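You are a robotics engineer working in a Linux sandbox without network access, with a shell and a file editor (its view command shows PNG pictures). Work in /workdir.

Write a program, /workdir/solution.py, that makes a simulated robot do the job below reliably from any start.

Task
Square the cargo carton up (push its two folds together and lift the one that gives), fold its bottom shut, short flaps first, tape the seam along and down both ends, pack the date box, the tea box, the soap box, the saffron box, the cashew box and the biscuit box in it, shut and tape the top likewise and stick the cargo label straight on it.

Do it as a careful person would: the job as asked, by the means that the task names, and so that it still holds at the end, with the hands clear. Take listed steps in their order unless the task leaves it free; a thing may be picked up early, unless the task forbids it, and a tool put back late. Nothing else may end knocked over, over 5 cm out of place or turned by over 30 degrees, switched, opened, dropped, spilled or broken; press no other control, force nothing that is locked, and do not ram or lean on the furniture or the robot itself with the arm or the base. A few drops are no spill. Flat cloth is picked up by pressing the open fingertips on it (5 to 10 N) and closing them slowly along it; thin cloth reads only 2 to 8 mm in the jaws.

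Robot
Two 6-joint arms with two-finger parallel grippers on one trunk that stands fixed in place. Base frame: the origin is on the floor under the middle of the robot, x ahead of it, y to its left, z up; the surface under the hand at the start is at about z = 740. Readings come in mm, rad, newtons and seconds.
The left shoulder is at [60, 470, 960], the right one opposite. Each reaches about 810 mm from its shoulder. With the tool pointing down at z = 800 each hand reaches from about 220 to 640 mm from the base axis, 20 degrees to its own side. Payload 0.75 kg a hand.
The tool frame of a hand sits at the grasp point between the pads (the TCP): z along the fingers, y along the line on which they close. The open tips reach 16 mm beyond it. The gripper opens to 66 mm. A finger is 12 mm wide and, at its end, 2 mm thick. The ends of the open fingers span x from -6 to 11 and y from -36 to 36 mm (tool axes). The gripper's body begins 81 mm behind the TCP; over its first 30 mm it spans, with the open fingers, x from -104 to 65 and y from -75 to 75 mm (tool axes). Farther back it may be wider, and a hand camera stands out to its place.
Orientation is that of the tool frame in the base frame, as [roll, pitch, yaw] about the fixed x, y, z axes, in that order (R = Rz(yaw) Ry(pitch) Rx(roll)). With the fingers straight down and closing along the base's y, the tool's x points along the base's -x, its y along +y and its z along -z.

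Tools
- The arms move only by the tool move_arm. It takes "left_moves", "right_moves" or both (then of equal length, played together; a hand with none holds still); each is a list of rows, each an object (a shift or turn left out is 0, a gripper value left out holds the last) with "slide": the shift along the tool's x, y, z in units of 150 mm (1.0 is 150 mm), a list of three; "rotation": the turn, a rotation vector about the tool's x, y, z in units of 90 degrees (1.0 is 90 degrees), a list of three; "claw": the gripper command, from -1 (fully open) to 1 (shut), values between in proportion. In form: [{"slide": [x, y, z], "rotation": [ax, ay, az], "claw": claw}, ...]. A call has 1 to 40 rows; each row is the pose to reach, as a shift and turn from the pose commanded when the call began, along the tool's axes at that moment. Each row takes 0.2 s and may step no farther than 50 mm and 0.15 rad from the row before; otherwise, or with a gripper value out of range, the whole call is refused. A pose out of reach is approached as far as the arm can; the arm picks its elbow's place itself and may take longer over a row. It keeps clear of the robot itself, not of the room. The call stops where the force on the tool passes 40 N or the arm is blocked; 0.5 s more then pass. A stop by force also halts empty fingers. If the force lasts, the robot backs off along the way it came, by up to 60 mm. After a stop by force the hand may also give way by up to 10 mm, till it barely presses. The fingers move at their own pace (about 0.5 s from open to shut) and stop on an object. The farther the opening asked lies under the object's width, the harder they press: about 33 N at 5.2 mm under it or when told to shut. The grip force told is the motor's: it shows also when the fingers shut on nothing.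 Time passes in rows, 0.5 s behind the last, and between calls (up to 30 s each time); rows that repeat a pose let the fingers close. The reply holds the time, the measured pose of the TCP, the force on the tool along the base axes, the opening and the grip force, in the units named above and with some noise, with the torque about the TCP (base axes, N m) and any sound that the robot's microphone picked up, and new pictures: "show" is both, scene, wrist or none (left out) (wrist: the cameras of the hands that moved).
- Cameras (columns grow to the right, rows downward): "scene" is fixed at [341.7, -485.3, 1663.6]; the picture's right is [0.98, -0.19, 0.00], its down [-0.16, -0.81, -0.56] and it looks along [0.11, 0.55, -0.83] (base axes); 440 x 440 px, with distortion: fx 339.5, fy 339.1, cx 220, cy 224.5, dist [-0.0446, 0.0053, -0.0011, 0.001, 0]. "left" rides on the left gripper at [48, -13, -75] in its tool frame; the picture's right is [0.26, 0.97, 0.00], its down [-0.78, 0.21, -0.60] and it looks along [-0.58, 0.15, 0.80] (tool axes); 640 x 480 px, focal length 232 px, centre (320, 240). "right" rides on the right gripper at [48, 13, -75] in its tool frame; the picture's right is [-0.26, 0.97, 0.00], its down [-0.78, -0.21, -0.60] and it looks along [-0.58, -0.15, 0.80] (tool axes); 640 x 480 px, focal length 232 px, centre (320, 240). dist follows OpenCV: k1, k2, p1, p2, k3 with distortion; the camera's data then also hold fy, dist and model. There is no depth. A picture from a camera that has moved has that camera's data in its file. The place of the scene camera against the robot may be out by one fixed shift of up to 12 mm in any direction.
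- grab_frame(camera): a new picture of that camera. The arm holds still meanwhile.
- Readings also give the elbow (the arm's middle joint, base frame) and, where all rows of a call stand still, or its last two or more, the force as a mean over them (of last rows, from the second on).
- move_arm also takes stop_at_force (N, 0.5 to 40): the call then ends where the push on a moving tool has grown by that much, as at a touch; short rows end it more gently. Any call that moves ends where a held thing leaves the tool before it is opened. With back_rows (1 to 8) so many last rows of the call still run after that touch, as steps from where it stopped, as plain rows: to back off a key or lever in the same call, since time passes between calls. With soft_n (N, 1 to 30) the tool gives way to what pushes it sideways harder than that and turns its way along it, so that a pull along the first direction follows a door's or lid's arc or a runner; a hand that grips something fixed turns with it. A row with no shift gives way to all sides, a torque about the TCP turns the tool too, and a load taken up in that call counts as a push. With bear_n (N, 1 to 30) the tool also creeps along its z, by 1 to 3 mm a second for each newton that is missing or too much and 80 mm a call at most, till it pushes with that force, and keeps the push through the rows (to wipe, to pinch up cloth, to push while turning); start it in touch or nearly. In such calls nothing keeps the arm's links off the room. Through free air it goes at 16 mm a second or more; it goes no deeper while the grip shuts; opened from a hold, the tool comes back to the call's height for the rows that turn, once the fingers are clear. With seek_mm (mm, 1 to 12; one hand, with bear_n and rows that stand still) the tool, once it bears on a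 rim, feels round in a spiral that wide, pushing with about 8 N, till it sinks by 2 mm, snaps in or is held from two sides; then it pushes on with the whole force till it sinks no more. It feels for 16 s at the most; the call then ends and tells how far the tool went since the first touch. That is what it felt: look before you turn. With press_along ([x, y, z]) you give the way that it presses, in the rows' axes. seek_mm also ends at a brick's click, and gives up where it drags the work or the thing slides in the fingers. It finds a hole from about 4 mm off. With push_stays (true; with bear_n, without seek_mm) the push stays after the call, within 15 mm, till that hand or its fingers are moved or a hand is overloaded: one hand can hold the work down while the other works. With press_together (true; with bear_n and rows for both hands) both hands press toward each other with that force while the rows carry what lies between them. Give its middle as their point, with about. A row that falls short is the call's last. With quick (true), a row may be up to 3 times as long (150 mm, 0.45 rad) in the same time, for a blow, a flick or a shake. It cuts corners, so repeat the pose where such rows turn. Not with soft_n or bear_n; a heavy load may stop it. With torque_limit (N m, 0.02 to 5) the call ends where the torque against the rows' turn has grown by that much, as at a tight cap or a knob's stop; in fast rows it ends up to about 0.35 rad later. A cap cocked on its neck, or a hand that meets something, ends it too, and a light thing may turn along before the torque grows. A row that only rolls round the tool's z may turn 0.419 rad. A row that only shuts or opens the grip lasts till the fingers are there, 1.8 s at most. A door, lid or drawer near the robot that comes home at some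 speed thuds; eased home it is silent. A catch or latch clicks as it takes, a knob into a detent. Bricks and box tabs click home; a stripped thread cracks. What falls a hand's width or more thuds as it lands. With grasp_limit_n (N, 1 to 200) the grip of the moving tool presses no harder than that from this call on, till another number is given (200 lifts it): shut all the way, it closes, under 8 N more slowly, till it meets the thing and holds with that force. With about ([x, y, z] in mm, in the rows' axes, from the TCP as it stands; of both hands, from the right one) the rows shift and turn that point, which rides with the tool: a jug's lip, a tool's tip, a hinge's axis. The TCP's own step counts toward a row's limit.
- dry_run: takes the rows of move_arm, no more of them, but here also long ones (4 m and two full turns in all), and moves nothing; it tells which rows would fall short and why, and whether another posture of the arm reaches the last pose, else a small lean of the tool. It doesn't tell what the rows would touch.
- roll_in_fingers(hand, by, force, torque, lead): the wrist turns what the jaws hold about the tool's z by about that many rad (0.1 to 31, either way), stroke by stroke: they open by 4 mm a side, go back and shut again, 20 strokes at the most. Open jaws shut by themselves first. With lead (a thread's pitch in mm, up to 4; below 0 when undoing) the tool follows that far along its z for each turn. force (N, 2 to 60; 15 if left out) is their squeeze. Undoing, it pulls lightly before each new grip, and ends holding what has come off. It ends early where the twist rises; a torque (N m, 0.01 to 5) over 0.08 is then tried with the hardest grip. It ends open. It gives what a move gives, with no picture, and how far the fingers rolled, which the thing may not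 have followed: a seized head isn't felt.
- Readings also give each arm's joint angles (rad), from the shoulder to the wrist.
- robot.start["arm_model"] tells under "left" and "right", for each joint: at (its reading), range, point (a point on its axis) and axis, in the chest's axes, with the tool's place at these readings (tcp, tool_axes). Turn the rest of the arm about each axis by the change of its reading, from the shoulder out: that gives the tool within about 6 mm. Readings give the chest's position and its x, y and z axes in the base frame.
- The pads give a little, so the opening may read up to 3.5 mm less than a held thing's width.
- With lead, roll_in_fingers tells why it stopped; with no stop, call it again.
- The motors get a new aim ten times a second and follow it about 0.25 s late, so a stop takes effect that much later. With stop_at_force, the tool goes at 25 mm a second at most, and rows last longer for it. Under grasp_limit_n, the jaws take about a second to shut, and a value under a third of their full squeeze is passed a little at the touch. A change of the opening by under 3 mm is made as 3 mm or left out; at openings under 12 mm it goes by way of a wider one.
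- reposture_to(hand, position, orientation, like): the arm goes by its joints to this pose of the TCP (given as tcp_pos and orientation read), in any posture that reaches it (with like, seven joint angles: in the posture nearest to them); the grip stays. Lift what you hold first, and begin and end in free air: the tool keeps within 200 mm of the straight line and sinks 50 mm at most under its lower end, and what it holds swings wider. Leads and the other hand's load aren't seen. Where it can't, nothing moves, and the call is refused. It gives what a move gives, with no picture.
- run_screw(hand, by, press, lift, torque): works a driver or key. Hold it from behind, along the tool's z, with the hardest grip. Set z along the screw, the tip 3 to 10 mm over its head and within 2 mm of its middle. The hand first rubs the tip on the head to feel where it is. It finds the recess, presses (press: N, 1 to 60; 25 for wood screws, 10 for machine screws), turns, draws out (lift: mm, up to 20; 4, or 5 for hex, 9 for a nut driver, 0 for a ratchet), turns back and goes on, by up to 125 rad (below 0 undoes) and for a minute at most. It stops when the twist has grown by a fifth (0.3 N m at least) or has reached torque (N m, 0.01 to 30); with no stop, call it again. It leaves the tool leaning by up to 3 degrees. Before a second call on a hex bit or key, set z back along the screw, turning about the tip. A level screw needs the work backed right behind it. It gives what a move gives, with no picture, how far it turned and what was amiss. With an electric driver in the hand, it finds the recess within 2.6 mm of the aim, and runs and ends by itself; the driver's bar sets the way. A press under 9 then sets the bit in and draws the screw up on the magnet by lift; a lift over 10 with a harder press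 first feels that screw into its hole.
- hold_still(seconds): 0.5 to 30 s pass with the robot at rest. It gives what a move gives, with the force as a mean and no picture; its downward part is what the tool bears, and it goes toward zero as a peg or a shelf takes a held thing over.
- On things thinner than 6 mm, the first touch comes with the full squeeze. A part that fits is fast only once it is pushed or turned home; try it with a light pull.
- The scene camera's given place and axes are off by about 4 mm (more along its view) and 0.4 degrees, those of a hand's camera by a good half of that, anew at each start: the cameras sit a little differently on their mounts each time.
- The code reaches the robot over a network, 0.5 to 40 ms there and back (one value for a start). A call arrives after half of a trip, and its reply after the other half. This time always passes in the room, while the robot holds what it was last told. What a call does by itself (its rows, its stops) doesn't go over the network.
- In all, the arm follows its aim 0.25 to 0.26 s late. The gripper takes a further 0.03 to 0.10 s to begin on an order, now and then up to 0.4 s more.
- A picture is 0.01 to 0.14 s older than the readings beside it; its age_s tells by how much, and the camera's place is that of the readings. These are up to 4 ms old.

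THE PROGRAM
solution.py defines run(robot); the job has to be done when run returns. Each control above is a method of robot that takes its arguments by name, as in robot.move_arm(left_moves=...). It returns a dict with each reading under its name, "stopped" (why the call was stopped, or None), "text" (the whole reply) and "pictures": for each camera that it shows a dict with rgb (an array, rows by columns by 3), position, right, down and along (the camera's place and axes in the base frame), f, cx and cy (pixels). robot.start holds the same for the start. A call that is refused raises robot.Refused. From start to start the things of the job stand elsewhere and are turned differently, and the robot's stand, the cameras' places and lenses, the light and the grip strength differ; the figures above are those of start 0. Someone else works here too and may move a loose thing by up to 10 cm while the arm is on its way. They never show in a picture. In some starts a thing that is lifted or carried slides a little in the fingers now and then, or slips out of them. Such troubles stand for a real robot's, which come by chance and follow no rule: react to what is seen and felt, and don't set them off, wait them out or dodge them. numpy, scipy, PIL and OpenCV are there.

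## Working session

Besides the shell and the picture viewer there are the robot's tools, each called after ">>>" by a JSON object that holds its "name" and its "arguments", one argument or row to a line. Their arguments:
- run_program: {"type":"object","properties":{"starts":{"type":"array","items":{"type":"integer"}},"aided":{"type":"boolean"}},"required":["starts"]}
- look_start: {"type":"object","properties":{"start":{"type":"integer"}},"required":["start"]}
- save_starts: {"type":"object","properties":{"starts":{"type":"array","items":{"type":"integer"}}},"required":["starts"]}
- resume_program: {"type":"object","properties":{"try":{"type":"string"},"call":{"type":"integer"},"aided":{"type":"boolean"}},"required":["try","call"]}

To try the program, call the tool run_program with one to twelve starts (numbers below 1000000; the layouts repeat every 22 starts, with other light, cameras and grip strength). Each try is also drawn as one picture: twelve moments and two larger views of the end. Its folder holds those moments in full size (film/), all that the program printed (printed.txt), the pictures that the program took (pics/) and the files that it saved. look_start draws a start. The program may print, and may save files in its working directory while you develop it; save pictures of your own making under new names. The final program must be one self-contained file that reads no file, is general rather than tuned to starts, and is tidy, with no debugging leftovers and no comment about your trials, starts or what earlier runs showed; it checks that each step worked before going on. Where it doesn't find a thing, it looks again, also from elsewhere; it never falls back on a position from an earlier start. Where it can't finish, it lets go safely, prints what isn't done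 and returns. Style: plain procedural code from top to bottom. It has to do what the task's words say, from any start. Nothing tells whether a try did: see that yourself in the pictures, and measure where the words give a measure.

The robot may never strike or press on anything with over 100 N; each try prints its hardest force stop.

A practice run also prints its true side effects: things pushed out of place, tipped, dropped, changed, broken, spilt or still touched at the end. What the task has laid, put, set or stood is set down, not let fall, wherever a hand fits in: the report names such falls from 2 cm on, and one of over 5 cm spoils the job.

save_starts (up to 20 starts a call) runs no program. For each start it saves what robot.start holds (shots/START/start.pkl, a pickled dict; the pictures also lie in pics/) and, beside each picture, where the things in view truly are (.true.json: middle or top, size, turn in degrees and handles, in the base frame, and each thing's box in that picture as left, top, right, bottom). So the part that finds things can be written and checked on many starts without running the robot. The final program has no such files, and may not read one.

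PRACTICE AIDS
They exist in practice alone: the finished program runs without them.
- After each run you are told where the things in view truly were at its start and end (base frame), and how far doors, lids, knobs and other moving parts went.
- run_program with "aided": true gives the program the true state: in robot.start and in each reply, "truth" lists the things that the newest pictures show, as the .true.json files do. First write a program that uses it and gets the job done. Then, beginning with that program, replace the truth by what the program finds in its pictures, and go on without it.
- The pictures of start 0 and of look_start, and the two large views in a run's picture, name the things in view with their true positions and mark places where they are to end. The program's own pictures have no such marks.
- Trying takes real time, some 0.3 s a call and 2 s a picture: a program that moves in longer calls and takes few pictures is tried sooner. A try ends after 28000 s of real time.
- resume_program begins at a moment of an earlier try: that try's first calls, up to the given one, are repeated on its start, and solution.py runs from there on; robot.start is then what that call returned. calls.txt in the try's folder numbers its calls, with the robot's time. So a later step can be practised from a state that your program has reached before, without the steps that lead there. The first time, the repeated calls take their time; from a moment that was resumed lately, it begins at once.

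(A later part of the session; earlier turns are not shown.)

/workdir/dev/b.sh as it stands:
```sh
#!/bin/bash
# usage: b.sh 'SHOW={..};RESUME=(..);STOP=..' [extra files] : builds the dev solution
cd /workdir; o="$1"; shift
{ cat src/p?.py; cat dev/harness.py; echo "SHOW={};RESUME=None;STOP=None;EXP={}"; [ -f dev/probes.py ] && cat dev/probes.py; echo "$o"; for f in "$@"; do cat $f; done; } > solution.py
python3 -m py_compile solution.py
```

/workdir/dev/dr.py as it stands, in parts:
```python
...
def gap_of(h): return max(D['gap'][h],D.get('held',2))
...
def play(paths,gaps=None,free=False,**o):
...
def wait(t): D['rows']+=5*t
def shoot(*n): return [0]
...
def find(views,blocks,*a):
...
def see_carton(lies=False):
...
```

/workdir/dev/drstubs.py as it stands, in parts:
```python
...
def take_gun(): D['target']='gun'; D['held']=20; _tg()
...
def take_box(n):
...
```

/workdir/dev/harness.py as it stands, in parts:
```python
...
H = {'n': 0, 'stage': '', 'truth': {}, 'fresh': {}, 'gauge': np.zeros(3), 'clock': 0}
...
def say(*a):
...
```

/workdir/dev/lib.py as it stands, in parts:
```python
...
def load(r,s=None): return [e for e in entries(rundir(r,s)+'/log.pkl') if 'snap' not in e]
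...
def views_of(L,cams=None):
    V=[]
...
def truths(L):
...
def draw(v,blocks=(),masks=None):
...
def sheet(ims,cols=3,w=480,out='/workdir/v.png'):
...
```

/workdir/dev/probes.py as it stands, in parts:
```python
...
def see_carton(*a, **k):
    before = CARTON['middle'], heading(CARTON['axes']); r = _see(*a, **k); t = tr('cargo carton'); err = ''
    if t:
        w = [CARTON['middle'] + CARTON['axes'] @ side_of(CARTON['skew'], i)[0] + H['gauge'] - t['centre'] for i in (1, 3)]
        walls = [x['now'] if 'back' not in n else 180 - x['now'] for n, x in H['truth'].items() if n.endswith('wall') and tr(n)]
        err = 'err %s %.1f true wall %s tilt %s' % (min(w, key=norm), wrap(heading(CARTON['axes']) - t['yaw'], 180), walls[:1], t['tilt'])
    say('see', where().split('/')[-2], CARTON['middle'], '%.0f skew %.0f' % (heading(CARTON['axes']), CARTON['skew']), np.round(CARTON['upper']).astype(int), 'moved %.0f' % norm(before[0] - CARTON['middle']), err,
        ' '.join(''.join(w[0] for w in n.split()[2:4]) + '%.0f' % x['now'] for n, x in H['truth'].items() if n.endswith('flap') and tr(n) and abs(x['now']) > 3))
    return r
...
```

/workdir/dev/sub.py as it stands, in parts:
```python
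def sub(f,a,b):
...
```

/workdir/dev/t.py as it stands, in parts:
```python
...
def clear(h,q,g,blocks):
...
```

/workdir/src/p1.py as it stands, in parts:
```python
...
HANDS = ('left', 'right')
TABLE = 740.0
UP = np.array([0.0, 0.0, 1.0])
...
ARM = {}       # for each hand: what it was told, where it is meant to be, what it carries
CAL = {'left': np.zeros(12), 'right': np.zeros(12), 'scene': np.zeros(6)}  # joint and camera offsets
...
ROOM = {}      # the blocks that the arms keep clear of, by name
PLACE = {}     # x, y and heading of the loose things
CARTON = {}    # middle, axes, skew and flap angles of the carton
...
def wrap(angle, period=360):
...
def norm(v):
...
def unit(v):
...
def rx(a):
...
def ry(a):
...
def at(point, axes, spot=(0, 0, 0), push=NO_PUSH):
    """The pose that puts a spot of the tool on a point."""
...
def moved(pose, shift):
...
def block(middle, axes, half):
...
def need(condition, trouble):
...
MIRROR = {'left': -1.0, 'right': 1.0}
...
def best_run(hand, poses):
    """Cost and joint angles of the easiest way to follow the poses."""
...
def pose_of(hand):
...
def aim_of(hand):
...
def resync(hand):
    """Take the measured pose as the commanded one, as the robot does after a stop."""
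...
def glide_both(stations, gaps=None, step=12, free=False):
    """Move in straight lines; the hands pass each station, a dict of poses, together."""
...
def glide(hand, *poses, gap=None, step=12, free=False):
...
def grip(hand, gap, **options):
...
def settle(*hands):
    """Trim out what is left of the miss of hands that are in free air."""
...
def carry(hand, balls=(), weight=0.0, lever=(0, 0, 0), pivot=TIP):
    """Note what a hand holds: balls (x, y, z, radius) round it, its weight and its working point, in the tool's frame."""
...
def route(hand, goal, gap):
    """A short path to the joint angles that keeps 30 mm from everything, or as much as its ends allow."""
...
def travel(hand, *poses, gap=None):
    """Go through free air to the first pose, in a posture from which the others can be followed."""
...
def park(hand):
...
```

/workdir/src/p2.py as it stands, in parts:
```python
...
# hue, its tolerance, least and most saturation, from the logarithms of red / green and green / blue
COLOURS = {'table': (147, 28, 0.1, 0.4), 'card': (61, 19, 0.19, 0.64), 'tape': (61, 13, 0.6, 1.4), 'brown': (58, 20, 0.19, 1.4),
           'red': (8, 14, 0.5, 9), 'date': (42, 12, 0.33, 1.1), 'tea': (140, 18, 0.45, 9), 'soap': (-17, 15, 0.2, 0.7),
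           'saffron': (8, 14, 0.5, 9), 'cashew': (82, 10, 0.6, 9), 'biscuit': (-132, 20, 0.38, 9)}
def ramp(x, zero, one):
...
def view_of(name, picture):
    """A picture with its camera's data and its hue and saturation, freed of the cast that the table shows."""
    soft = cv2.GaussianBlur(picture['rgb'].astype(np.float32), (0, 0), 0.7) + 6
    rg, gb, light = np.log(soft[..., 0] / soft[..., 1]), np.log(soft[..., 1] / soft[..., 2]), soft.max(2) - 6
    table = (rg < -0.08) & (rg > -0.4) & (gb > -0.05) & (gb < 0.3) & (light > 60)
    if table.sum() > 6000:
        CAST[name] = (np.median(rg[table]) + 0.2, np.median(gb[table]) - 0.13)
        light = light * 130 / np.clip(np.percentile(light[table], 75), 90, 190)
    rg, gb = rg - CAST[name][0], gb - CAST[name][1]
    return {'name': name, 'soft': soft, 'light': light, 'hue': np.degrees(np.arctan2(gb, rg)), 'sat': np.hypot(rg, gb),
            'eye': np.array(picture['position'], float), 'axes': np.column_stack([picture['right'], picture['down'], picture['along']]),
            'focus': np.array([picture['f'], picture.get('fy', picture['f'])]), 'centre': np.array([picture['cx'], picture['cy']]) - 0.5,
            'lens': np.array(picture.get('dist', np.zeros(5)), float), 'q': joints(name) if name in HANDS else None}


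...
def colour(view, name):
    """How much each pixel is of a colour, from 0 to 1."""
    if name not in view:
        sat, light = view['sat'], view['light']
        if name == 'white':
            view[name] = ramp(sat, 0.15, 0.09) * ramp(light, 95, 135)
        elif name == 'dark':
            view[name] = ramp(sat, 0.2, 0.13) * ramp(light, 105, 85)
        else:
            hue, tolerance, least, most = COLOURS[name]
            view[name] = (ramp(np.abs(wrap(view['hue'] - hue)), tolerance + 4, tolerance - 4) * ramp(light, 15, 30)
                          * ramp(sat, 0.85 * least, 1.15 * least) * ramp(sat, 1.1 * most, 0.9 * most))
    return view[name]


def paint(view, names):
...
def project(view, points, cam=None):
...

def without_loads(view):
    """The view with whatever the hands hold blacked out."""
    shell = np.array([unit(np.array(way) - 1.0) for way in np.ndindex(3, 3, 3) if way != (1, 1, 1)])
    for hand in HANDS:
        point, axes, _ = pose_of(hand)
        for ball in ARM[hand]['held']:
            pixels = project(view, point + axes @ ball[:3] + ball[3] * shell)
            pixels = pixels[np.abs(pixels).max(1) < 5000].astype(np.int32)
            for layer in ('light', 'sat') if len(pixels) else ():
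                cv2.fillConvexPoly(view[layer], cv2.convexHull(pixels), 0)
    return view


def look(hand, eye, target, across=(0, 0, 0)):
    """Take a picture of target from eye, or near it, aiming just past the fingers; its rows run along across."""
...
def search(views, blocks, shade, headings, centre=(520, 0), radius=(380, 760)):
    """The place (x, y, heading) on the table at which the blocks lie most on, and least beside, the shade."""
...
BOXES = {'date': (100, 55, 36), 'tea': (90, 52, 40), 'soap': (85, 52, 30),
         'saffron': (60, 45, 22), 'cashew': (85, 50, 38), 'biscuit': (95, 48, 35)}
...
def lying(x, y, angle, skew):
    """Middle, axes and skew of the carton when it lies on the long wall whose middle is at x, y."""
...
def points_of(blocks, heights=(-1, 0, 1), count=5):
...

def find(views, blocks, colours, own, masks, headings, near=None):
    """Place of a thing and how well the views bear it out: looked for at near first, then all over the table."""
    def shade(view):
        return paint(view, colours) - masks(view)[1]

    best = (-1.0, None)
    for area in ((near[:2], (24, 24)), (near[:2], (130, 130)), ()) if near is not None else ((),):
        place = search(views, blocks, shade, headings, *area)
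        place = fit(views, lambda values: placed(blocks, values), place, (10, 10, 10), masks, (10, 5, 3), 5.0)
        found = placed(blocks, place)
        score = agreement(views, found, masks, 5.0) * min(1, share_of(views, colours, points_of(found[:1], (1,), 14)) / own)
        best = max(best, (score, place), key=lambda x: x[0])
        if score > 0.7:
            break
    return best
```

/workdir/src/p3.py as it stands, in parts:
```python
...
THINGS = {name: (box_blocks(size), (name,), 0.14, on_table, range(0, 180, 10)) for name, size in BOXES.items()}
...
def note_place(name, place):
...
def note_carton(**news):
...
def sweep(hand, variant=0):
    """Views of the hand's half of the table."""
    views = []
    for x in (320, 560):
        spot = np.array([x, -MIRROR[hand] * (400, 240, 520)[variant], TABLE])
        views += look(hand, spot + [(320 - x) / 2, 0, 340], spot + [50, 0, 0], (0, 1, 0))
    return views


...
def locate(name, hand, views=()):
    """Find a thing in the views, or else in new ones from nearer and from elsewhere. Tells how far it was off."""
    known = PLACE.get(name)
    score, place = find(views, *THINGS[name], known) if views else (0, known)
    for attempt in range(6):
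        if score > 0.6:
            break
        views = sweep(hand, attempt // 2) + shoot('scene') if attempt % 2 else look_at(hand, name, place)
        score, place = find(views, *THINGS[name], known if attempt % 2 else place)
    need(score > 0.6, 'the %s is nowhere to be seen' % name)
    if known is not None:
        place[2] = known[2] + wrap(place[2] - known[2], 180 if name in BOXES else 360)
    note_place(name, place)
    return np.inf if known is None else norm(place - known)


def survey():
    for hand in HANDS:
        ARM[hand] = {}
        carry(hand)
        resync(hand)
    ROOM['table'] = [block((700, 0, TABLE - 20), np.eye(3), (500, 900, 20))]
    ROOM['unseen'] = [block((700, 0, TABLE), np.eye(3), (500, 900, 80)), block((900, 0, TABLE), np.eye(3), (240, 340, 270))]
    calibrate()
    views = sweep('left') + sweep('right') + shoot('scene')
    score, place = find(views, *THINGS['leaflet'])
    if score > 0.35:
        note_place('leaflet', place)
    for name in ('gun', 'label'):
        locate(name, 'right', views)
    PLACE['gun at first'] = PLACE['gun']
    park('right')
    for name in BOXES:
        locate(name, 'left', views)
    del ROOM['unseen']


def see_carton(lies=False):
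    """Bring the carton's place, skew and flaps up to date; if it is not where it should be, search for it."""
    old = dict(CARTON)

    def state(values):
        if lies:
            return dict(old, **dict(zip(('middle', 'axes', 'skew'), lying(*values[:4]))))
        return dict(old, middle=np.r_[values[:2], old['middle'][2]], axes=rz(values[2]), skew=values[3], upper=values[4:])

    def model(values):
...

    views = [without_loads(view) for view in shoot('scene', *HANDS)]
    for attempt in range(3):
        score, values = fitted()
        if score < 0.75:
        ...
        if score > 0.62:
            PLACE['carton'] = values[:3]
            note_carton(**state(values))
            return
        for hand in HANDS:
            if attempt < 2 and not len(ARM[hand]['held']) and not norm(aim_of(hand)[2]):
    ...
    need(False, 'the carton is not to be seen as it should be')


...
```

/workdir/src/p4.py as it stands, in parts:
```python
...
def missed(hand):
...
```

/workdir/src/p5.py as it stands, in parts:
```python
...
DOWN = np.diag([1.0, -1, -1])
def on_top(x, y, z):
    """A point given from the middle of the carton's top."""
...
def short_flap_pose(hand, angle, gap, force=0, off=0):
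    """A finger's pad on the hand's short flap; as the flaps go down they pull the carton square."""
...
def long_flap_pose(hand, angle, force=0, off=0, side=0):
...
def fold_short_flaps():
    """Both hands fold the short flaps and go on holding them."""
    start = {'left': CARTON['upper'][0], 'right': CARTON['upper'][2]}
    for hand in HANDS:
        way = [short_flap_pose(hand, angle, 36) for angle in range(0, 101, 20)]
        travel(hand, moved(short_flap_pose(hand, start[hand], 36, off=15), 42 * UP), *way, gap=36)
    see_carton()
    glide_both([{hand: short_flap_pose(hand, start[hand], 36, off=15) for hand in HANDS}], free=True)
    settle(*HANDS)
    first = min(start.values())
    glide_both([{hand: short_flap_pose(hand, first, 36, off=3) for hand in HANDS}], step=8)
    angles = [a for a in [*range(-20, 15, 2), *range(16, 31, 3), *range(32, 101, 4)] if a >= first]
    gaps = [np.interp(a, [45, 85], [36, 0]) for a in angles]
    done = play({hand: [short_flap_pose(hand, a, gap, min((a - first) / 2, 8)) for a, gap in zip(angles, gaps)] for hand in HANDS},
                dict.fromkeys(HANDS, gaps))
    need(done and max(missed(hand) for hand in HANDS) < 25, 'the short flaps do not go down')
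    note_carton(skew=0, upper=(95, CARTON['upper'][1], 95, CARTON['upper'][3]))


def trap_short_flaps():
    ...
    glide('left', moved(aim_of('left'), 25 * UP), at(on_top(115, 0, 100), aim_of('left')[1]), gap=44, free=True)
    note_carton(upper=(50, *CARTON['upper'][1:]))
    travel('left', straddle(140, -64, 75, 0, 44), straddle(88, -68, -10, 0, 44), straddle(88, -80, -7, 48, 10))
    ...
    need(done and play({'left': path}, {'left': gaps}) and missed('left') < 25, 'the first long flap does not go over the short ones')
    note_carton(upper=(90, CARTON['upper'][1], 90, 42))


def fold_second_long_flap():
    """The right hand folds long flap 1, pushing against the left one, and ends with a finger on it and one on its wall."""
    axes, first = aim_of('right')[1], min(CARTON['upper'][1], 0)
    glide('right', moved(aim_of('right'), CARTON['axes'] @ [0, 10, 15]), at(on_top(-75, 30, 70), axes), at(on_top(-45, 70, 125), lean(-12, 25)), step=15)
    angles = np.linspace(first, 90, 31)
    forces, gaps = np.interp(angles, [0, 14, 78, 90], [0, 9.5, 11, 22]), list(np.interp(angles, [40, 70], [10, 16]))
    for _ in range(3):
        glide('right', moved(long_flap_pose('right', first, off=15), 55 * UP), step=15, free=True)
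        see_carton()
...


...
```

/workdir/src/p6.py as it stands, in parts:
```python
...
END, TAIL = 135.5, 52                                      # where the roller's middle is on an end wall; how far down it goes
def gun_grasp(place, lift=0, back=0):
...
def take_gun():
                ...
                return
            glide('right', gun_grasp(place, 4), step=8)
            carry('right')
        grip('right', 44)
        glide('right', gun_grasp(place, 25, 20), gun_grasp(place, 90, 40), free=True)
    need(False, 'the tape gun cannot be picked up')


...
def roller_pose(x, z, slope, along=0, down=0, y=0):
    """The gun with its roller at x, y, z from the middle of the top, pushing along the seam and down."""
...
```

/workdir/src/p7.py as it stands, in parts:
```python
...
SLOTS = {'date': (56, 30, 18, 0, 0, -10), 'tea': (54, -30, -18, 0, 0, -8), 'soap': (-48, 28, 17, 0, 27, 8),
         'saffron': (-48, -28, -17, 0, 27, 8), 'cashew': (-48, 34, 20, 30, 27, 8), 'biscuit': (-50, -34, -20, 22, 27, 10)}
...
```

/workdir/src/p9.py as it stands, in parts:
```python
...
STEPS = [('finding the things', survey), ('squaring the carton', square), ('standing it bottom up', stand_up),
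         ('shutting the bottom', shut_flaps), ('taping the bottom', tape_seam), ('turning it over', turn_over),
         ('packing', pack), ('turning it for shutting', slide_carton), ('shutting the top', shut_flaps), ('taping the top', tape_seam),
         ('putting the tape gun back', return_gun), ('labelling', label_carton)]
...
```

View /workdir/v.png

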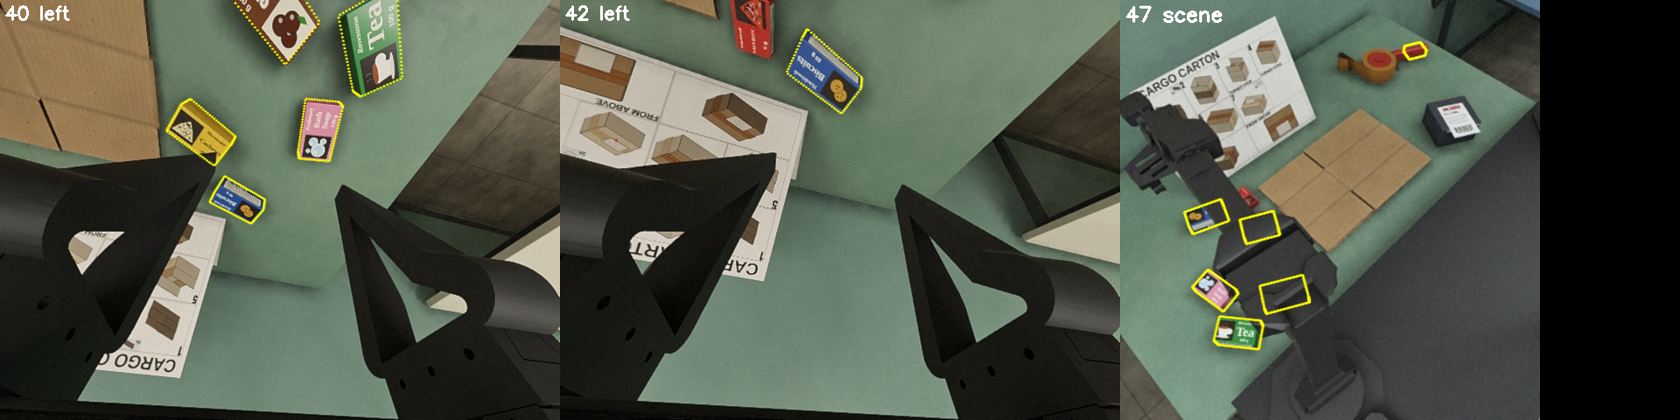

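```bash
cd /workdir; python3 dev/v.py 085 9 355 375 | cut -c1-200; grep -E "^3[56][0-9] see" runs/085_start9/out.txt; for s in 1 3 4 8 14; do echo $s; grep -E "see fold_short" runs/085_start$s/out.txt; done; cat dev/sub.py; cat dev/dr.py
```

```text
355 slide_carton:1551 L(1 -1 1) F(5 -2 -2) g66 R(-1 -0 -1) F(-2 -3 1) g66 C=(483 5 792) y-93 t90 w=88 lb=90 ft=-2 fb=90 bb=90
356 slide_carton:1552 L(3 6 0) F(9 7 -5) g66 R(-1 -2 -1) F(-7 -11 -4) g66 C=(484 6 792) y-93 t90
357 slide_carton:1553 L(2 0 1) F(-3 7 -2) g66 R(4 -8 -2) F(-1 -11 -1) g66 C=(442 27 792) y-35 t90
358 slide_carton:1554 L(-0 -1 1) F(1 -2 -2) g66 R(1 1 0) F(0 0 -2) g66
362 travel:461 L(0 -2 1) F(-2 2 -2) g36
363 travel:461 R(-1 2 -1) F(-6 -4 -2) g36
364 see_carton:963 rb=90
367 fold_short_flaps:1238 L(1 -0 1) F(0 1 2) g36 R(5 -1 23) F(0 -3 17) g35 rt=-3
368 settle:372 R(7 -2 23) F(-0 -7 28) g34 rt=-5
369 settle:372 R(8 -3 22) F(0 -7 36) g34 rt=-6
370 fold_short_flaps:1241 L(-6 5 -4) F(3 -3 -1) g36 R(6 -3 26) F(-5 -3 -1) g36 rt=-0
371 fold_short_flaps:1244 L(1 -1 12) F(0 1 5) g0 R(-3 11 10) F(-7 0 6) g0 C=(442 28 792) y-34 t90 rt=87 lt=90
372 trap_short_flaps:1252 L(-3 -2 14) F(1 -3 -2) g44 rt=88 lt=45
373 travel:461 L(0 1 1) F(-0 -0 0) g44
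375 see_carton:963 rt=89
353 see slide_carton [401.1   9.5 792.5] 87 skew -1 [ 0  3  5 -2] moved 4 err [-0.5 -2.2  0.5] 0.5 true wall [87.8] tilt 90 bb90 fb90 rb90 lb90
361 see slide_carton [404.  -41.9 792.5] 146 skew -1 [ 0  8 15  0] moved 5 err [ 4.3 -1.4  0.5] 1.0 true wall [87.9] tilt 90 bb90 fb90 lb90
366 see fold_short_flaps [402.  -42.9 792.5] 146 skew -2 [-2  2  0 -2] moved 2 err [ 0.5 -1.2  0.5] 1.0 true wall [87.9] tilt 90 fb90 rb90 lb90
1
115 see fold_short_flaps [390.  -33.8 876.8] 147 skew 5 [ 0  0  4 -1] moved 4 err [ 0.5 -2.3  0.8] 1.1 true wall [85.6] tilt 90 
353 see fold_short_flaps [404.9 -40.1 792.5] 146 skew -2 [2 4 4 1] moved 2 err [0.9 0.3 0.5] -0.1 true wall [87.8] tilt 90 rb90 fb90 lb90
3
126 see fold_short_flaps [395.  -32.7 876.8] 147 skew 6 [ 0  1  2 -2] moved 1 err [-0.6 -2.9  0.8] 0.5 true wall [84.9] tilt 90 
379 see fold_short_flaps [402.2 -42.6 792.5] 146 skew -0 [ 0  3  3 -2] moved 1 err [ 0.8 -2.8  0.5] 0.1 true wall [88.7] tilt 90 rb90 fb90 lb90
4
107 see fold_short_flaps [395.4 -35.4 876.8] 146 skew 7 [-2  1  3 -1] moved 4 err [1.1 0.6 0.8] 0.0 true wall [84.8] tilt 90 
336 see fold_short_flaps [400.6 -41.6 792.5] 147 skew -0 [-4  1  3  0] moved 1 err [ 3.1 -2.1  0.5] 0.6 true wall [87.8] tilt 90 bb90 rb90
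8
104 see fold_short_flaps [392.6 -32.5 876.8] 147 skew 4 [ 1  1  0 -1] moved 2 err [-0.2  0.8  0.8] -0.2 true wall [86.3] tilt 90 
332 see fold_short_flaps [402.4 -38.8 792.5] 146 skew -1 [ 3  1  2 -1] moved 2 err [1.9 0.9 0.5] -0.4 true wall [87.8] tilt 90 bb90 rb90
14
112 see fold_short_flaps [397.2 -34.4 876.8] 147 skew 7 [ 0 -3  3  0] moved 1 err [-1.4 -0.4  0.8] 0.1 true wall [83.7] tilt 90 
339 see fold_short_flaps [403.  -33.1 792.5] 147 skew -1 [-13  -1   3   5] moved 5 err [-0.3  5.8  0.5] 0.3 true wall [87.8] tilt 90 rb90
def sub(f,a,b):
    f='/workdir/src/%s.py'%f if '/' not in f else '/workdir/'+f
    s=open(f).read(); assert s.count(a)==1,(f,a,s.count(a)); open(f,'w').write(s.replace(a,b))
# kinematic dry run: python3 dev/dr.py layouts [-v stage]
import sys,traceback; exec(open('/workdir/dev/lib.py').read())
LAY=pickle.load(open('/workdir/dev/layouts.pkl','rb')); V=sys.argv[sys.argv.index('-v')+1].split(',') if '-v' in sys.argv else []
CAL0={k:v*0 for k,v in CAL.items()}; D={}
def motor_pose(hand,q,pose): ARM[hand].update(q=q,aim=pose[:3],asked=q); return forward(hand,q)
def anchor(hand): pass
def gap_of(h): return max(D['gap'][h],D.get('held',2))
def setr():
    for h in HANDS:
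        p,R,_=forward(h,ARM[h]['q']); LINK['reply'].update({h+'_tcp_pos':p,h+'_orientation':Rotation.from_matrix(R).as_euler('xyz'),h+'_joint angles':np.radians(np.insert(ARM[h]['q'],2,0))})
def play(paths,gaps=None,free=False,**o):
    n=len(next(iter(paths.values()))); gaps={h:g if isinstance(g,list) else [g]*n for h,g in {**dict.fromkeys(paths),**(gaps or {})}.items()}
    runs={h:follow(h,ARM[h]['q'],p) for h,p in paths.items()}; st=[f for f in traceback.extract_stack() if '/src/' in f.filename and f.name not in('glide','glide_both','grip')]
    tag='/'.join(f.name for f in st[-2:])+':%d'%st[-1].lineno
    need(all(r is not None for r in runs.values()),'out of reach %s %s'%(tag,[h for h in runs if runs[h] is None])); W={}
    for i in range(n):
        for h in paths:
            if np.abs(runs[h][i]-ARM[h]['q']).max()>26: W[h[0]+' jump']=min(W.get(h[0]+' jump',0),-np.abs(runs[h][i]-ARM[h]['q']).max())
            ARM[h].update(q=runs[h][i],aim=paths[h][i][:3])
            if gaps[h][i] is not None: D['gap'][h]=gaps[h][i]
        B={h:balls_of(h,ARM[h]['q'],D['gap'][h]) for h in HANDS}
        def put(k,v,lim):
            if v<lim: W[k]=min(W.get(k,99),v)
        put('arms',(np.linalg.norm(B['left'][0][:,None]-B['right'][0],axis=2)-B['left'][1][:,None]-B['right'][1]).min(),8)
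        for h in paths:
            P,r=B[h]; body=np.r_[0:11,len(r)-8:len(r)]; put(h[0]+' beam',(distances(P,BEAM)-r).min(),13)
            if len(paths[h][i])<4: put(h[0]+' strain',-strain(runs[h][i][None]),-4)
            for k,bl in ROOM.items():
                d=distances(P,bl)-r
                if k!='carton' or 'open_tube' not in tag: put(h[0]+' '+k,(d[body] if k in('carton','table',D.get('target')) and len(paths[h][i])<4 else d).min(),6)
    D['rows']+=n+3; setr(); W={k:v for k,v in W.items() if 'unseen' not in k and not ('carton' in k and len(paths[list(paths)[0]][0])<4 and any(x in tag for x in ('flaps','lay_box','turn_over','slide_c'))) and not (k=='r gun' and 'take_gun' in tag)}
    if W: D['warn'].setdefault(tag,{}).update({k:min(v,D['warn'].get(tag,{}).get(k,99)) for k,v in W.items()})
    if D['stage'] in V: print('  ',tag,n,*['%s %s %s'%(h[0],aim_of(h)[0].round(),ARM[h]['q'].round().astype(int)) for h in paths],{k:round(v) for k,v in W.items()})
    return True
def wait(t): D['rows']+=5*t
def shoot(*n): return [0]
def calibrate():
    for h in HANDS[::-1]: park(h)
    note_place('carton',D['lay']['flat'])
def find(views,blocks,*a):
    n=[k for k in THINGS if THINGS[k][0] is blocks][0]; return 0.9,np.array(PLACE.get(n,D['lay'].get(n)),float)
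def see_carton(lies=False):
    if lies: note_carton(**dict(zip(('middle','axes','skew'),lying(*PLACE['carton'],CARTON['skew']))))
def agreement(*a): return 0.9
exec(open('/workdir/dev/drstubs.py').read())
for s in (range(20) if sys.argv[1]=='all' else eval('['+sys.argv[1]+']')):
    for g in (ARM,ROOM,PLACE,CARTON,GUN): g.clear()
    st=pickle.load(open('/workdir/shots/%d/start.pkl'%s,'rb')); LINK['reply']=dict(st,stopped=None,text=''); D.update(lay=LAY[s],gap={h:66 for h in HANDS},rows=0,warn={},info=[]); t0=time.time()
    try:
        for name,(_,step) in zip('survey square stand shut1 tape1 flip pack slide shut2 tape2 home label'.split(),STEPS):
            D['stage']=name; step()
            if '-to' in sys.argv and name==sys.argv[sys.argv.index('-to')+1]: break
    except RuntimeError as e: D['info'].append('FAIL %s: %s'%(D['stage'],e))
    print(s,'%ds cpu %d'%(D['rows']/5,time.time()-t0),*D['info'],'|','; '.join('%s %s'%(t.split('/')[-1] if 'travel' not in t else t,','.join('%s %d'%x for x in w.items())) for t,w in D['warn'].items()))
```

```bash
cd /workdir; cp -r src src_085; cat > /tmp/ed.py <<'E'
exec(open('/workdir/dev/sub.py').read())
sub('p2','''def without_loads(view):
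    """The view with whatever the hands hold blacked out."""
    shell = np.array([unit(np.array(way) - 1.0) for way in np.ndindex(3, 3, 3) if way != (1, 1, 1)])
    for hand in HANDS:
        point, axes, _ = pose_of(hand)
        for ball in ARM[hand]['held']:
            pixels = project(view, point + axes @ ball[:3] + ball[3] * shell)
            pixels = pixels[np.abs(pixels).max(1) < 5000].astype(np.int32)
            for layer in ('light', 'sat') if len(pixels) else ():
                cv2.fillConvexPoly(view[layer], cv2.convexHull(pixels), 0)
    return view
''','''def blacked_out(view, shapes):
    """The view without what it shows of the shapes, each given by points on its skin."""
    keep = np.ones_like(view['light'])
    for points in shapes:
        pixels = project(view, points)
        pixels = pixels[np.abs(pixels).max(1) < 5000].astype(np.int32)
        if len(pixels):
            cv2.fillConvexPoly(keep, cv2.convexHull(pixels), 0)
    return dict(view, light=view['light'] * keep, sat=view['sat'] * keep, colours={})


def without_loads(view):
    shell = np.array([unit(np.array(way) - 1.0) for way in np.ndindex(3, 3, 3) if way != (1, 1, 1)])
    return blacked_out(view, [pose_of(hand)[0] + pose_of(hand)[1] @ ball[:3] + ball[3] * shell for hand in HANDS for ball in ARM[hand]['held']])
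''')
sub('p1',"'sat': np.hypot(rg, gb),","'sat': np.hypot(rg, gb), 'colours': {},") if "'sat': np.hypot" in open('src/p1.py').read() else sub('p2',"'sat': np.hypot(rg, gb),","'sat': np.hypot(rg, gb), 'colours': {},")
sub('p2','''    if name not in view:
        sat, light = view['sat'], view['light']
        if name == 'white':
            view[name] = ramp(sat, 0.15, 0.09) * ramp(light, 95, 135)
        elif name == 'dark':
            view[name] = ramp(sat, 0.2, 0.13) * ramp(light, 105, 85)
        else:
            hue, tolerance, least, most = COLOURS[name]
            view[name] = (ramp(np.abs(wrap(view['hue'] - hue)), tolerance + 4, tolerance - 4) * ramp(light, 15, 30)
                          * ramp(sat, 0.85 * least, 1.15 * least) * ramp(sat, 1.1 * most, 0.9 * most))
    return view[name]
''','''    known, sat, light = view['colours'], view['sat'], view['light']
    if name not in known:
        if name == 'white':
            known[name] = ramp(sat, 0.15, 0.09) * ramp(light, 95, 135)
        elif name == 'dark':
            known[name] = ramp(sat, 0.2, 0.13) * ramp(light, 105, 85)
        else:
            hue, tolerance, least, most = COLOURS[name]
            known[name] = (ramp(np.abs(wrap(view['hue'] - hue)), tolerance + 4, tolerance - 4) * ramp(light, 15, 30)
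                           * ramp(sat, 0.85 * least, 1.15 * least) * ramp(sat, 1.1 * most, 0.9 * most))
    return known[name]
''')
sub('p2',"'tape': (61, 13, 0.6, 1.4)","'tape': (61, 13, 0.54, 1.4)")
sub('p2','''def find(views, blocks, colours, own, masks, headings, near=None):
    """Place of a thing and how well the views bear it out: looked for at near first, then all over the table."""
    def shade(view):
        return paint(view, colours) - masks(view)[1]

    best = (-1.0, None)
    for area in ((near[:2], (24, 24)), (near[:2], (130, 130)), ()) if near is not None else ((),):
        place = search(views, blocks, shade, headings, *area)
''','''def find(views, blocks, colours, own, masks, headings, near=None, others=()):
    """How well the views bear a thing out, and its place: looked for at near first, then all round the other blocks."""
    def shade(view):
        return paint(view, colours) - masks(view)[1]

    best = (0.0, near)
    areas = [] if near is None else [(near[:2], (24, 24)), (near[:2], (130, 130))]
    for area in areas + [()] if views else ():
        hidden = [] if area else [points_of([(c, R, half + 6)], (-1, 1), 3) for c, R, half in others]
        place = search([blacked_out(view, hidden) for view in views] if hidden else views, blocks, shade, headings, *area)
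''')
sub('p2',"best = max(best, (score, place), key=lambda x: x[0])","best = max((score, place), best, key=lambda x: x[0])")
sub('p3','''    known = PLACE.get(name)
    score, place = find(views, *THINGS[name], known) if views else (0, known)
''','''    known, others = PLACE.get(name), [b for other in THINGS if other != name for b in ROOM.get(other, ())]
    score, place = find(views, *THINGS[name], known, others)
''')
sub('p3',"known if attempt % 2 else place)","known if attempt % 2 else place, others)")
sub('p3','''    ROOM['unseen'] = [block((700, 0, TABLE), np.eye(3), (500, 900, 80)), block((900, 0, TABLE), np.eye(3), (240, 340, 270))]
''','''    ROOM['unseen'] = [block((700, 0, TABLE), np.eye(3), (500, 900, 80))]
    ROOM['leaflet'] = [block((900, 0, TABLE), np.eye(3), (240, 340, 270))]
''')
sub('p3','''    views = sweep('left') + sweep('right') + shoot('scene')
''','''    views = sweep('left') + sweep('right') + shoot('scene')
''')
# flap angles are told, not kept
sub('p3','''"""Bring the carton's place, skew and flaps up to date; if it is not where it should be, search for it."""''','''"""Bring the carton's place and skew up to date, searching for it if need be. Tells the angles of the upper flaps."""''')
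sub('p3','''            note_carton(**state(values))
            return
''','''            note_carton(**dict(state(values), upper=old['upper']))
            return values[4:]
''')
sub('p5','''    start = {'left': CARTON['upper'][0], 'right': CARTON['upper'][2]}
    for hand in HANDS:
        way = [short_flap_pose(hand, angle, 36) for angle in range(0, 101, 20)]
        travel(hand, moved(short_flap_pose(hand, start[hand], 36, off=15), 42 * UP), *way, gap=36)
    see_carton()
    glide_both([{hand: short_flap_pose(hand, start[hand], 36, off=15) for hand in HANDS}], free=True)
    settle(*HANDS)
    first = min(start.values())
    glide_both([{hand: short_flap_pose(hand, first, 36, off=3) for hand in HANDS}], step=8)
    angles = [a for a in [*range(-20, 15, 2), *range(16, 31, 3), *range(32, 101, 4)] if a >= first]
    gaps = [np.interp(a, [45, 85], [36, 0]) for a in angles]
    done = play({hand: [short_flap_pose(hand, a, gap, min((a - first) / 2, 8)) for a, gap in zip(angles, gaps)] for hand in HANDS},
                dict.fromkeys(HANDS, gaps))
''','''    def astride(start, lift):
        return {hand: moved(short_flap_pose(hand, start[hand], 36, off=15), lift * UP) for hand in HANDS}

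    start = dict.fromkeys(HANDS, 0)
    for hand in HANDS:
        travel(hand, astride(start, 42)[hand], *[short_flap_pose(hand, angle, 36) for angle in range(0, 101, 20)], gap=36)
    for attempt in range(4):
        need(attempt < 3, 'the fingers do not get astride the short flaps')
        seen = see_carton()
        start = dict(zip(HANDS, seen[::2] * min(attempt, 1)))
        glide_both([astride(start, 36)], free=True)
        glide_both([astride(start, 0)])
        if max(missed(hand) for hand in HANDS) < 11:
            break
        glide_both([astride(start, 42)])
    settle(*HANDS)
    glide_both([{hand: short_flap_pose(hand, 0, 36, off=3) for hand in HANDS}], step=8)
    angles = [*range(0, 15, 2), *range(16, 31, 3), *range(32, 101, 4)]
    gaps = [np.interp(a, [45, 85], [36, 0]) for a in angles]
    done = play({hand: [short_flap_pose(hand, a, gap, min(a / 2, 8)) for a, gap in zip(angles, gaps)] for hand in HANDS}, dict.fromkeys(HANDS, gaps))
''')
sub('p5',"note_carton(skew=0, upper=(95, CARTON['upper'][1], 95, CARTON['upper'][3]))","note_carton(skew=0, upper=(95, 0, 95, 0))")
sub('p5',"note_carton(upper=(50, *CARTON['upper'][1:]))","note_carton(upper=(50, 0, 95, 0))")
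sub('p5',"note_carton(upper=(90, CARTON['upper'][1], 90, 42))","note_carton(upper=(90, 0, 90, 42))")
sub('p5',"axes, first = aim_of('right')[1], min(CARTON['upper'][1], 0)","axes = aim_of('right')[1]")
sub('p5',"angles = np.linspace(first, 90, 31)","angles = range(0, 91, 3)")
s=open('src/p5.py').read(); open('src/p5.py','w').write(s.replace("long_flap_pose('right', first,","long_flap_pose('right', 0,"))
sub('p5','''    see_carton()
    need(min(CARTON['upper'][1::2]) > 35, 'the long flaps do not stay folded')''','''    need(min(see_carton()[1::2]) > 35, 'the long flaps do not stay folded')''')
sub('p6','''            glide('right', gun_grasp(place, 4), step=8)
            carry('right')
        grip('right', 44)
''','''            if gap_of('right') > 8:
                glide('right', gun_grasp(place, 4), step=8)
            carry('right')
        grip('right', 44)
''')
sub('p6',"glide('right', gun_grasp(place, 25, 20), gun_grasp(place, 90, 40), free=True)","glide('right', moved(aim_of('right'), 20 * (UP - aim_of('right')[1][:, 2])), gun_grasp(place, 150, 40), free=True)")
sub('dev/probes.py',"np.round(CARTON['upper']).astype(int)","np.round(r).astype(int)")
sub('dev/dr.py',"lying(*PLACE['carton'],CARTON['skew']))))\n","lying(*PLACE['carton'],CARTON['skew']))))\n    return np.array(CARTON['upper'])\n")
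E
python3 /tmp/ed.py; cat dev/drstubs.py; python3 dev/dr.py 0,9
cat > dev/t15.py <<'E'
import sys; exec(open('/workdir/dev/lib.py').read())
r=sys.argv[1]
for s in map(int,sys.argv[2].split(',')):
    L=load(r,s); e=[e for e in L if e['n']==47][0]; CAL.update(e['cal']); ROOM.clear(); note_place('carton',e['place']['carton'])
    n1=[e['n'] for e in L if e['tag'].split(':')[0].endswith('survey') and 'scene' in e['cams']][0]
    V=views_of([e for e in L if n1-8<=e['n']<=n1 and e['call']=='grab_frame'])
    T=truths([e for e in L if e['n']<=n1]); o=[]
    for name in ['leaflet','gun','label']+list(BOXES):
        sc,pl=find(V,*THINGS[name],None,[b for k in ROOM if name!='leaflet' for b in ROOM[k]]); t=T.get({'gun': 'red tape gun', 'label': 'cargo label'}.get(name, name + ' box'))
        note_place(name,pl); o.append('%s %.2f %s'%(name,sc,t and '%.0f'%norm(pl[:2]-(t['handles'][0] if name == 'gun' else t['centre'])[:2])))
    print(s,*o)
E
python3 dev/t15.py 085 1,2,3,4,5,8,9,14
```

```text
_drag=drag
def drag(name,goal,*a):
    D['info'].append('drag %s %s->%s'%(name,PLACE[name].round(),goal.round())); D['target']=name; _drag(name,goal,*a)
_mr=make_room
def make_room():
    _mr(); D['info'].append('cost %.0f'%squaring_cost(PLACE['carton']))
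def see_gun():
    own=HANGING; handle=own@[-38,0,6]; GUN.update(roller=handle+own@ROLLER,axes=own)
    carry('right', [(*(handle + own @ ball[:3]), ball[3]) for ball in GUN_BALLS], 4.0, handle + own @ [100, 10, 0], GUN['roller']); return True
_th=tape_holds
def share_of(*a): return 1
def view_of(*a): return 0
_tg=take_gun
def take_gun(): D['target']='gun'; D['held']=20; _tg()
_pg=put_gun_down
def put_gun_down(): _pg(); D['held']=2
_tb=take_box
def take_box(n):
    D['target']=n; D['held']=BOXES[n][1]; c=best_grasp(n,PLACE[n])
    if c[0]>12: D['info'].append('%s %.0f/%d'%(n,c[0],c[2]))
    _tb(n)
_lb=lay_box
def lay_box(n): r=_lb(n); D['held']=2; return r
_tl=take_label
def take_label(): D['target']='label'; _tl()
_fp=free_place
def free_place(*a):
    r=_fp(*a)
    if norm(r-a)>0: D['info'].append('free %s'%(r-a)[:2])
    return r
def fit(views,model,guess,*a): return np.array(guess,float)
def check_label(): look('left', on_top(60, 0, 220), on_top(0, 20, 0), CARTON['axes'][:, 0])
_look=look
def look(*a):
    r=_look(*a)
    if not r: D['info'].append('no look %s %s'%(D['stage'],a[0]))
    return r
0 886s cpu 18 drag carton [427. 107.  17.]->[460.  90.  12.] cost 4 drag gun [ 741. -480.   92.]->[ 617. -463.   72.] soap 15/-20 drag gun [ 617. -463.   72.]->[ 741. -480.   92.] | slide_carton:63 r strain -5; slide_carton:64 r strain -5; stick_label:77 arms 3; stick_label:87 l carton -9
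9 871s cpu 18 drag carton [470. 135.   0.]->[480. 130.  12.] cost 5 saffron 1010/0 drag saffron [665. 215.  65.]->[605. 215.  95.] | slide_carton:63 r strain -5; slide_carton:64 r strain -5; stick_label:77 arms 3; stick_label:87 l carton -9
1 leaflet 0.62 None gun 0.89 4 label 0.91 4 date 0.91 7 tea 0.87 6 soap 0.98 7 saffron 0.97 8 cashew 0.97 7 biscuit 0.82 7
2 leaflet 0.72 None gun 0.90 5 label 0.86 3 date 0.77 4 tea 0.81 4 soap 0.97 2 saffron 0.88 4 cashew 0.93 2 biscuit 0.98 2
3 leaflet 0.60 None gun 0.95 4 label 0.00 196 date 0.98 3 tea 0.72 2 soap 0.93 3 saffron 0.96 3 cashew 0.93 3 biscuit 0.97 2
4 leaflet 0.59 None gun 0.84 3 label 0.83 5 date 0.95 5 tea 0.86 6 soap 0.58 25 saffron 0.96 4 cashew 0.97 6 biscuit 0.98 5
5 leaflet 0.54 None gun 0.87 17 label 0.93 11 date 0.92 7 tea 0.66 7 soap 0.97 9 saffron 0.97 10 cashew 0.88 11 biscuit 0.95 13
8 leaflet 0.71 None gun 0.90 6 label 0.86 5 date 0.96 7 tea 0.90 7 soap 0.95 7 saffron 0.97 7 cashew 0.93 7 biscuit 0.98 6
9 leaflet 0.64 None gun 0.93 13 label 0.89 10 date 0.94 4 tea 0.89 5 soap 0.90 8 saffron 0.87 8 cashew 0.82 5 biscuit 0.82 7
14 leaflet 0.67 None gun 0.84 2 label 0.74 24 date 0.87 4 tea 0.91 2 soap 0.91 3 saffron 0.96 3 cashew 0.83 3 biscuit 0.95 4
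```

```bash
cd /workdir; cat > dev/t16.py <<'E'
import sys; exec(open('/workdir/dev/lib.py').read())
r=sys.argv[1]; ims=[]
for s in map(int,sys.argv[2].split(',')):
    L=load(r,s); e=[e for e in L if e['n']==47][0]; CAL.update(e['cal'])
    V=views_of([e for e in L if 39<=e['n']<=47 and e['call']=='grab_frame'])
    ims+=[draw(v,(),white_on_rest) for v in V if v['name']!='left']
sheet(ims,3,440)
E
python3 dev/t16.py 085 3,14
```

```text
(no output)
```

View /workdir/v.png

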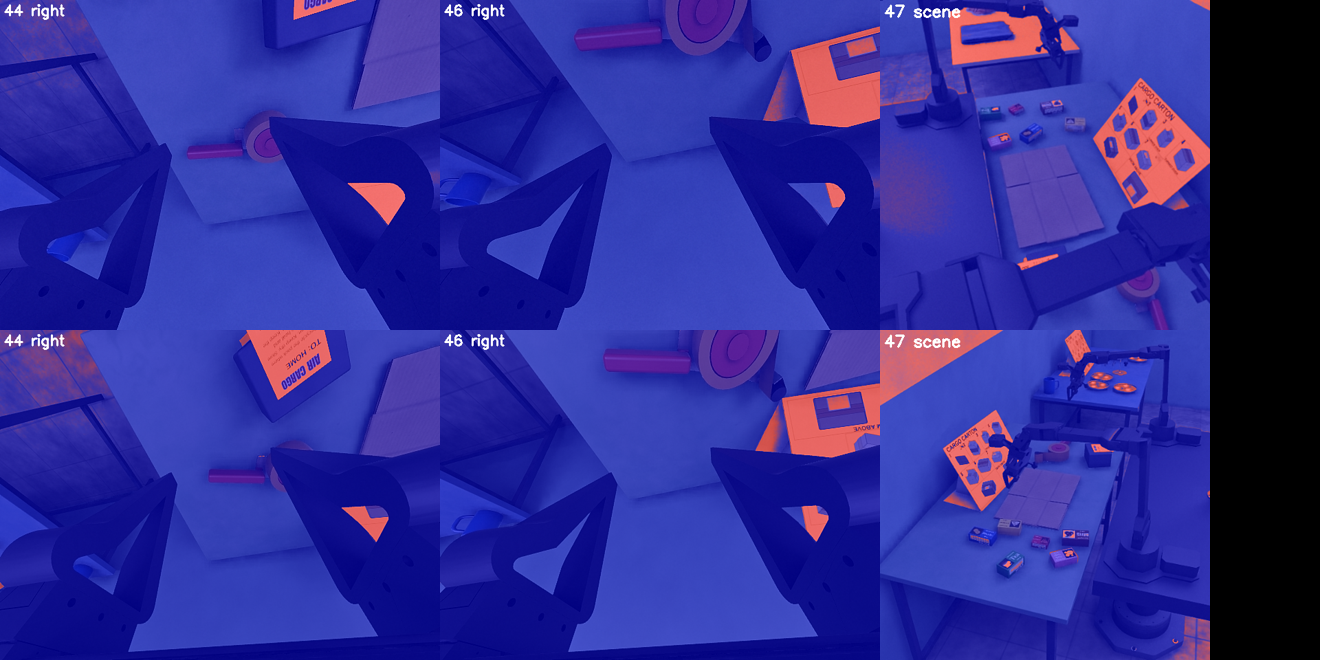

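```bash
cd /workdir; cat > /tmp/ed.py <<'E'
exec(open('/workdir/dev/sub.py').read())
sub('p3','''    for x in (320, 560):
        spot = np.array([x, -MIRROR[hand] * (400, 240, 520)[variant], TABLE])
        views += look(hand, spot + [(320 - x) / 2, 0, 340], spot + [50, 0, 0], (0, 1, 0))
''','''    for x in (260, 440, 620):
        spot = np.array([x, -MIRROR[hand] * (380, 200, 520)[variant], TABLE])
        views += look(hand, spot + [(320 - x) * 0.6, 0, 340], spot, (0, 1, 0))
''')
E
python3 /tmp/ed.py; python3 dev/dr.py 0 -v survey -to survey | tail -12
cat > dev/x1.py <<'E'
# emulated slips: open the hand at a random row of the way
def drop_on(hand, path, dice, lo=0.05, hi=1.0):
    k = max(1, int(len(path) * dice.uniform(lo, hi))); n = min(len(path), k + 3)
    gaps = [None] * k + [66] * (n - k)
    if n > k: play({hand: path[:n]}, {hand: gaps})
    else: play({hand: path[:n]})
    carry(hand); grip(hand, 66); wait(1.5); say('dropped at', k, 'of', len(path), path[k - 1][0]); resync(hand)
def truth_of(n):
    t = H['truth'][n]; return '%s %s y%.0f t%.0f z%s (%d ago)' % (n[:12], t['centre'], t['yaw'], t['tilt'], t['foot_top_z'], H['n'] - H['fresh'][n])
def gun_drop():
    dice = np.random.default_rng(int(abs(H['gauge'][0]) * 1e4))
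    take_gun()
    run_ = best_run('right', [roller_pose(*p) for p in [(-165, 25, 78), (-150, -TAIL, 80), (-END, 20, 78), (0, 12, 78), (102, 12, 76), (104, 12, 38), (END, -TAIL, 38), (160, -76, 70)]])[1]
    drop_on('right', route('right', run_[0], 20), dice)
    sweep('right', 1); park('right'); shoot('scene'); say(truth_of('red tape gun'), H['truth']['red tape gun'].get('handles'))
    c = np.array(H['truth']['red tape gun']['centre']); look('right', c + [-60, -40, 280], c); park('right'); see_carton()
def box_drops():
    dice = np.random.default_rng(int(abs(H['gauge'][1]) * 1e4)); park('right')
    for name in BOXES:
        take_box(name); x, y, across, base, along, offset = SLOTS[name]
        spot = lambda y, z, share=1.0: at(on_top(x + offset, y, z - on_top(0, 0, 0)[2]), CARTON['axes'] @ rx(share * across) @ ry(along) @ DOWN)
        path = route('left', best_run('left', [spot(0, 995, 0), spot(y, 900)])[1][0], 55)
        drop_on('left', path, dice)
        sweep('left', 1); look('left', on_top(0, 0, 260), on_top(0, 0, -100)); shoot('scene'); say(truth_of(name + ' box'))
        t = H['truth'][name + ' box']; ROOM[name] = [block(t['centre'], np.eye(3), (50, 50, t['foot_top_z'][1] - t['centre'][2]))]
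_ts, pack = tape_seam, box_drops
def tape_and_drop(): _ts(); gun_drop()
STEPS[4] = ('', tape_and_drop); STEPS[6] = ('', box_drops)
E
dev/b.sh "STOP='slide'" dev/x1.py
```

```text
   park/travel:461 19 r [ 300. -430. 1030.] [  9 -22 118   0  84   9] {}
   park/travel:461 4 l [ 300.  430. 1030.] [  9 -22 118   0  84   9] {}
   look/travel:461 3 l [326. 393. 996.] [ 14  -6 110   3  88  14] {}
   look/travel:461 4 l [ 422.  393. 1010.] [ 12   0 100  -1  75  13] {}
   look/travel:461 3 l [ 512.  393. 1027.] [11  6 92 -5 62 13] {}
   look/travel:461 3 r [ 326. -393.  996.] [ 14  -6 110   3  88  13] {}
   look/travel:461 4 r [ 423. -393. 1010.] [ 13   0 100  -1  75  12] {}
   look/travel:461 3 r [ 512. -393. 1027.] [12  6 91 -5 62 12] {}
   park/travel:461 7 r [ 300. -430. 1030.] [  9 -22 118   0  84   9] {}
0 15s cpu 0 | 
```

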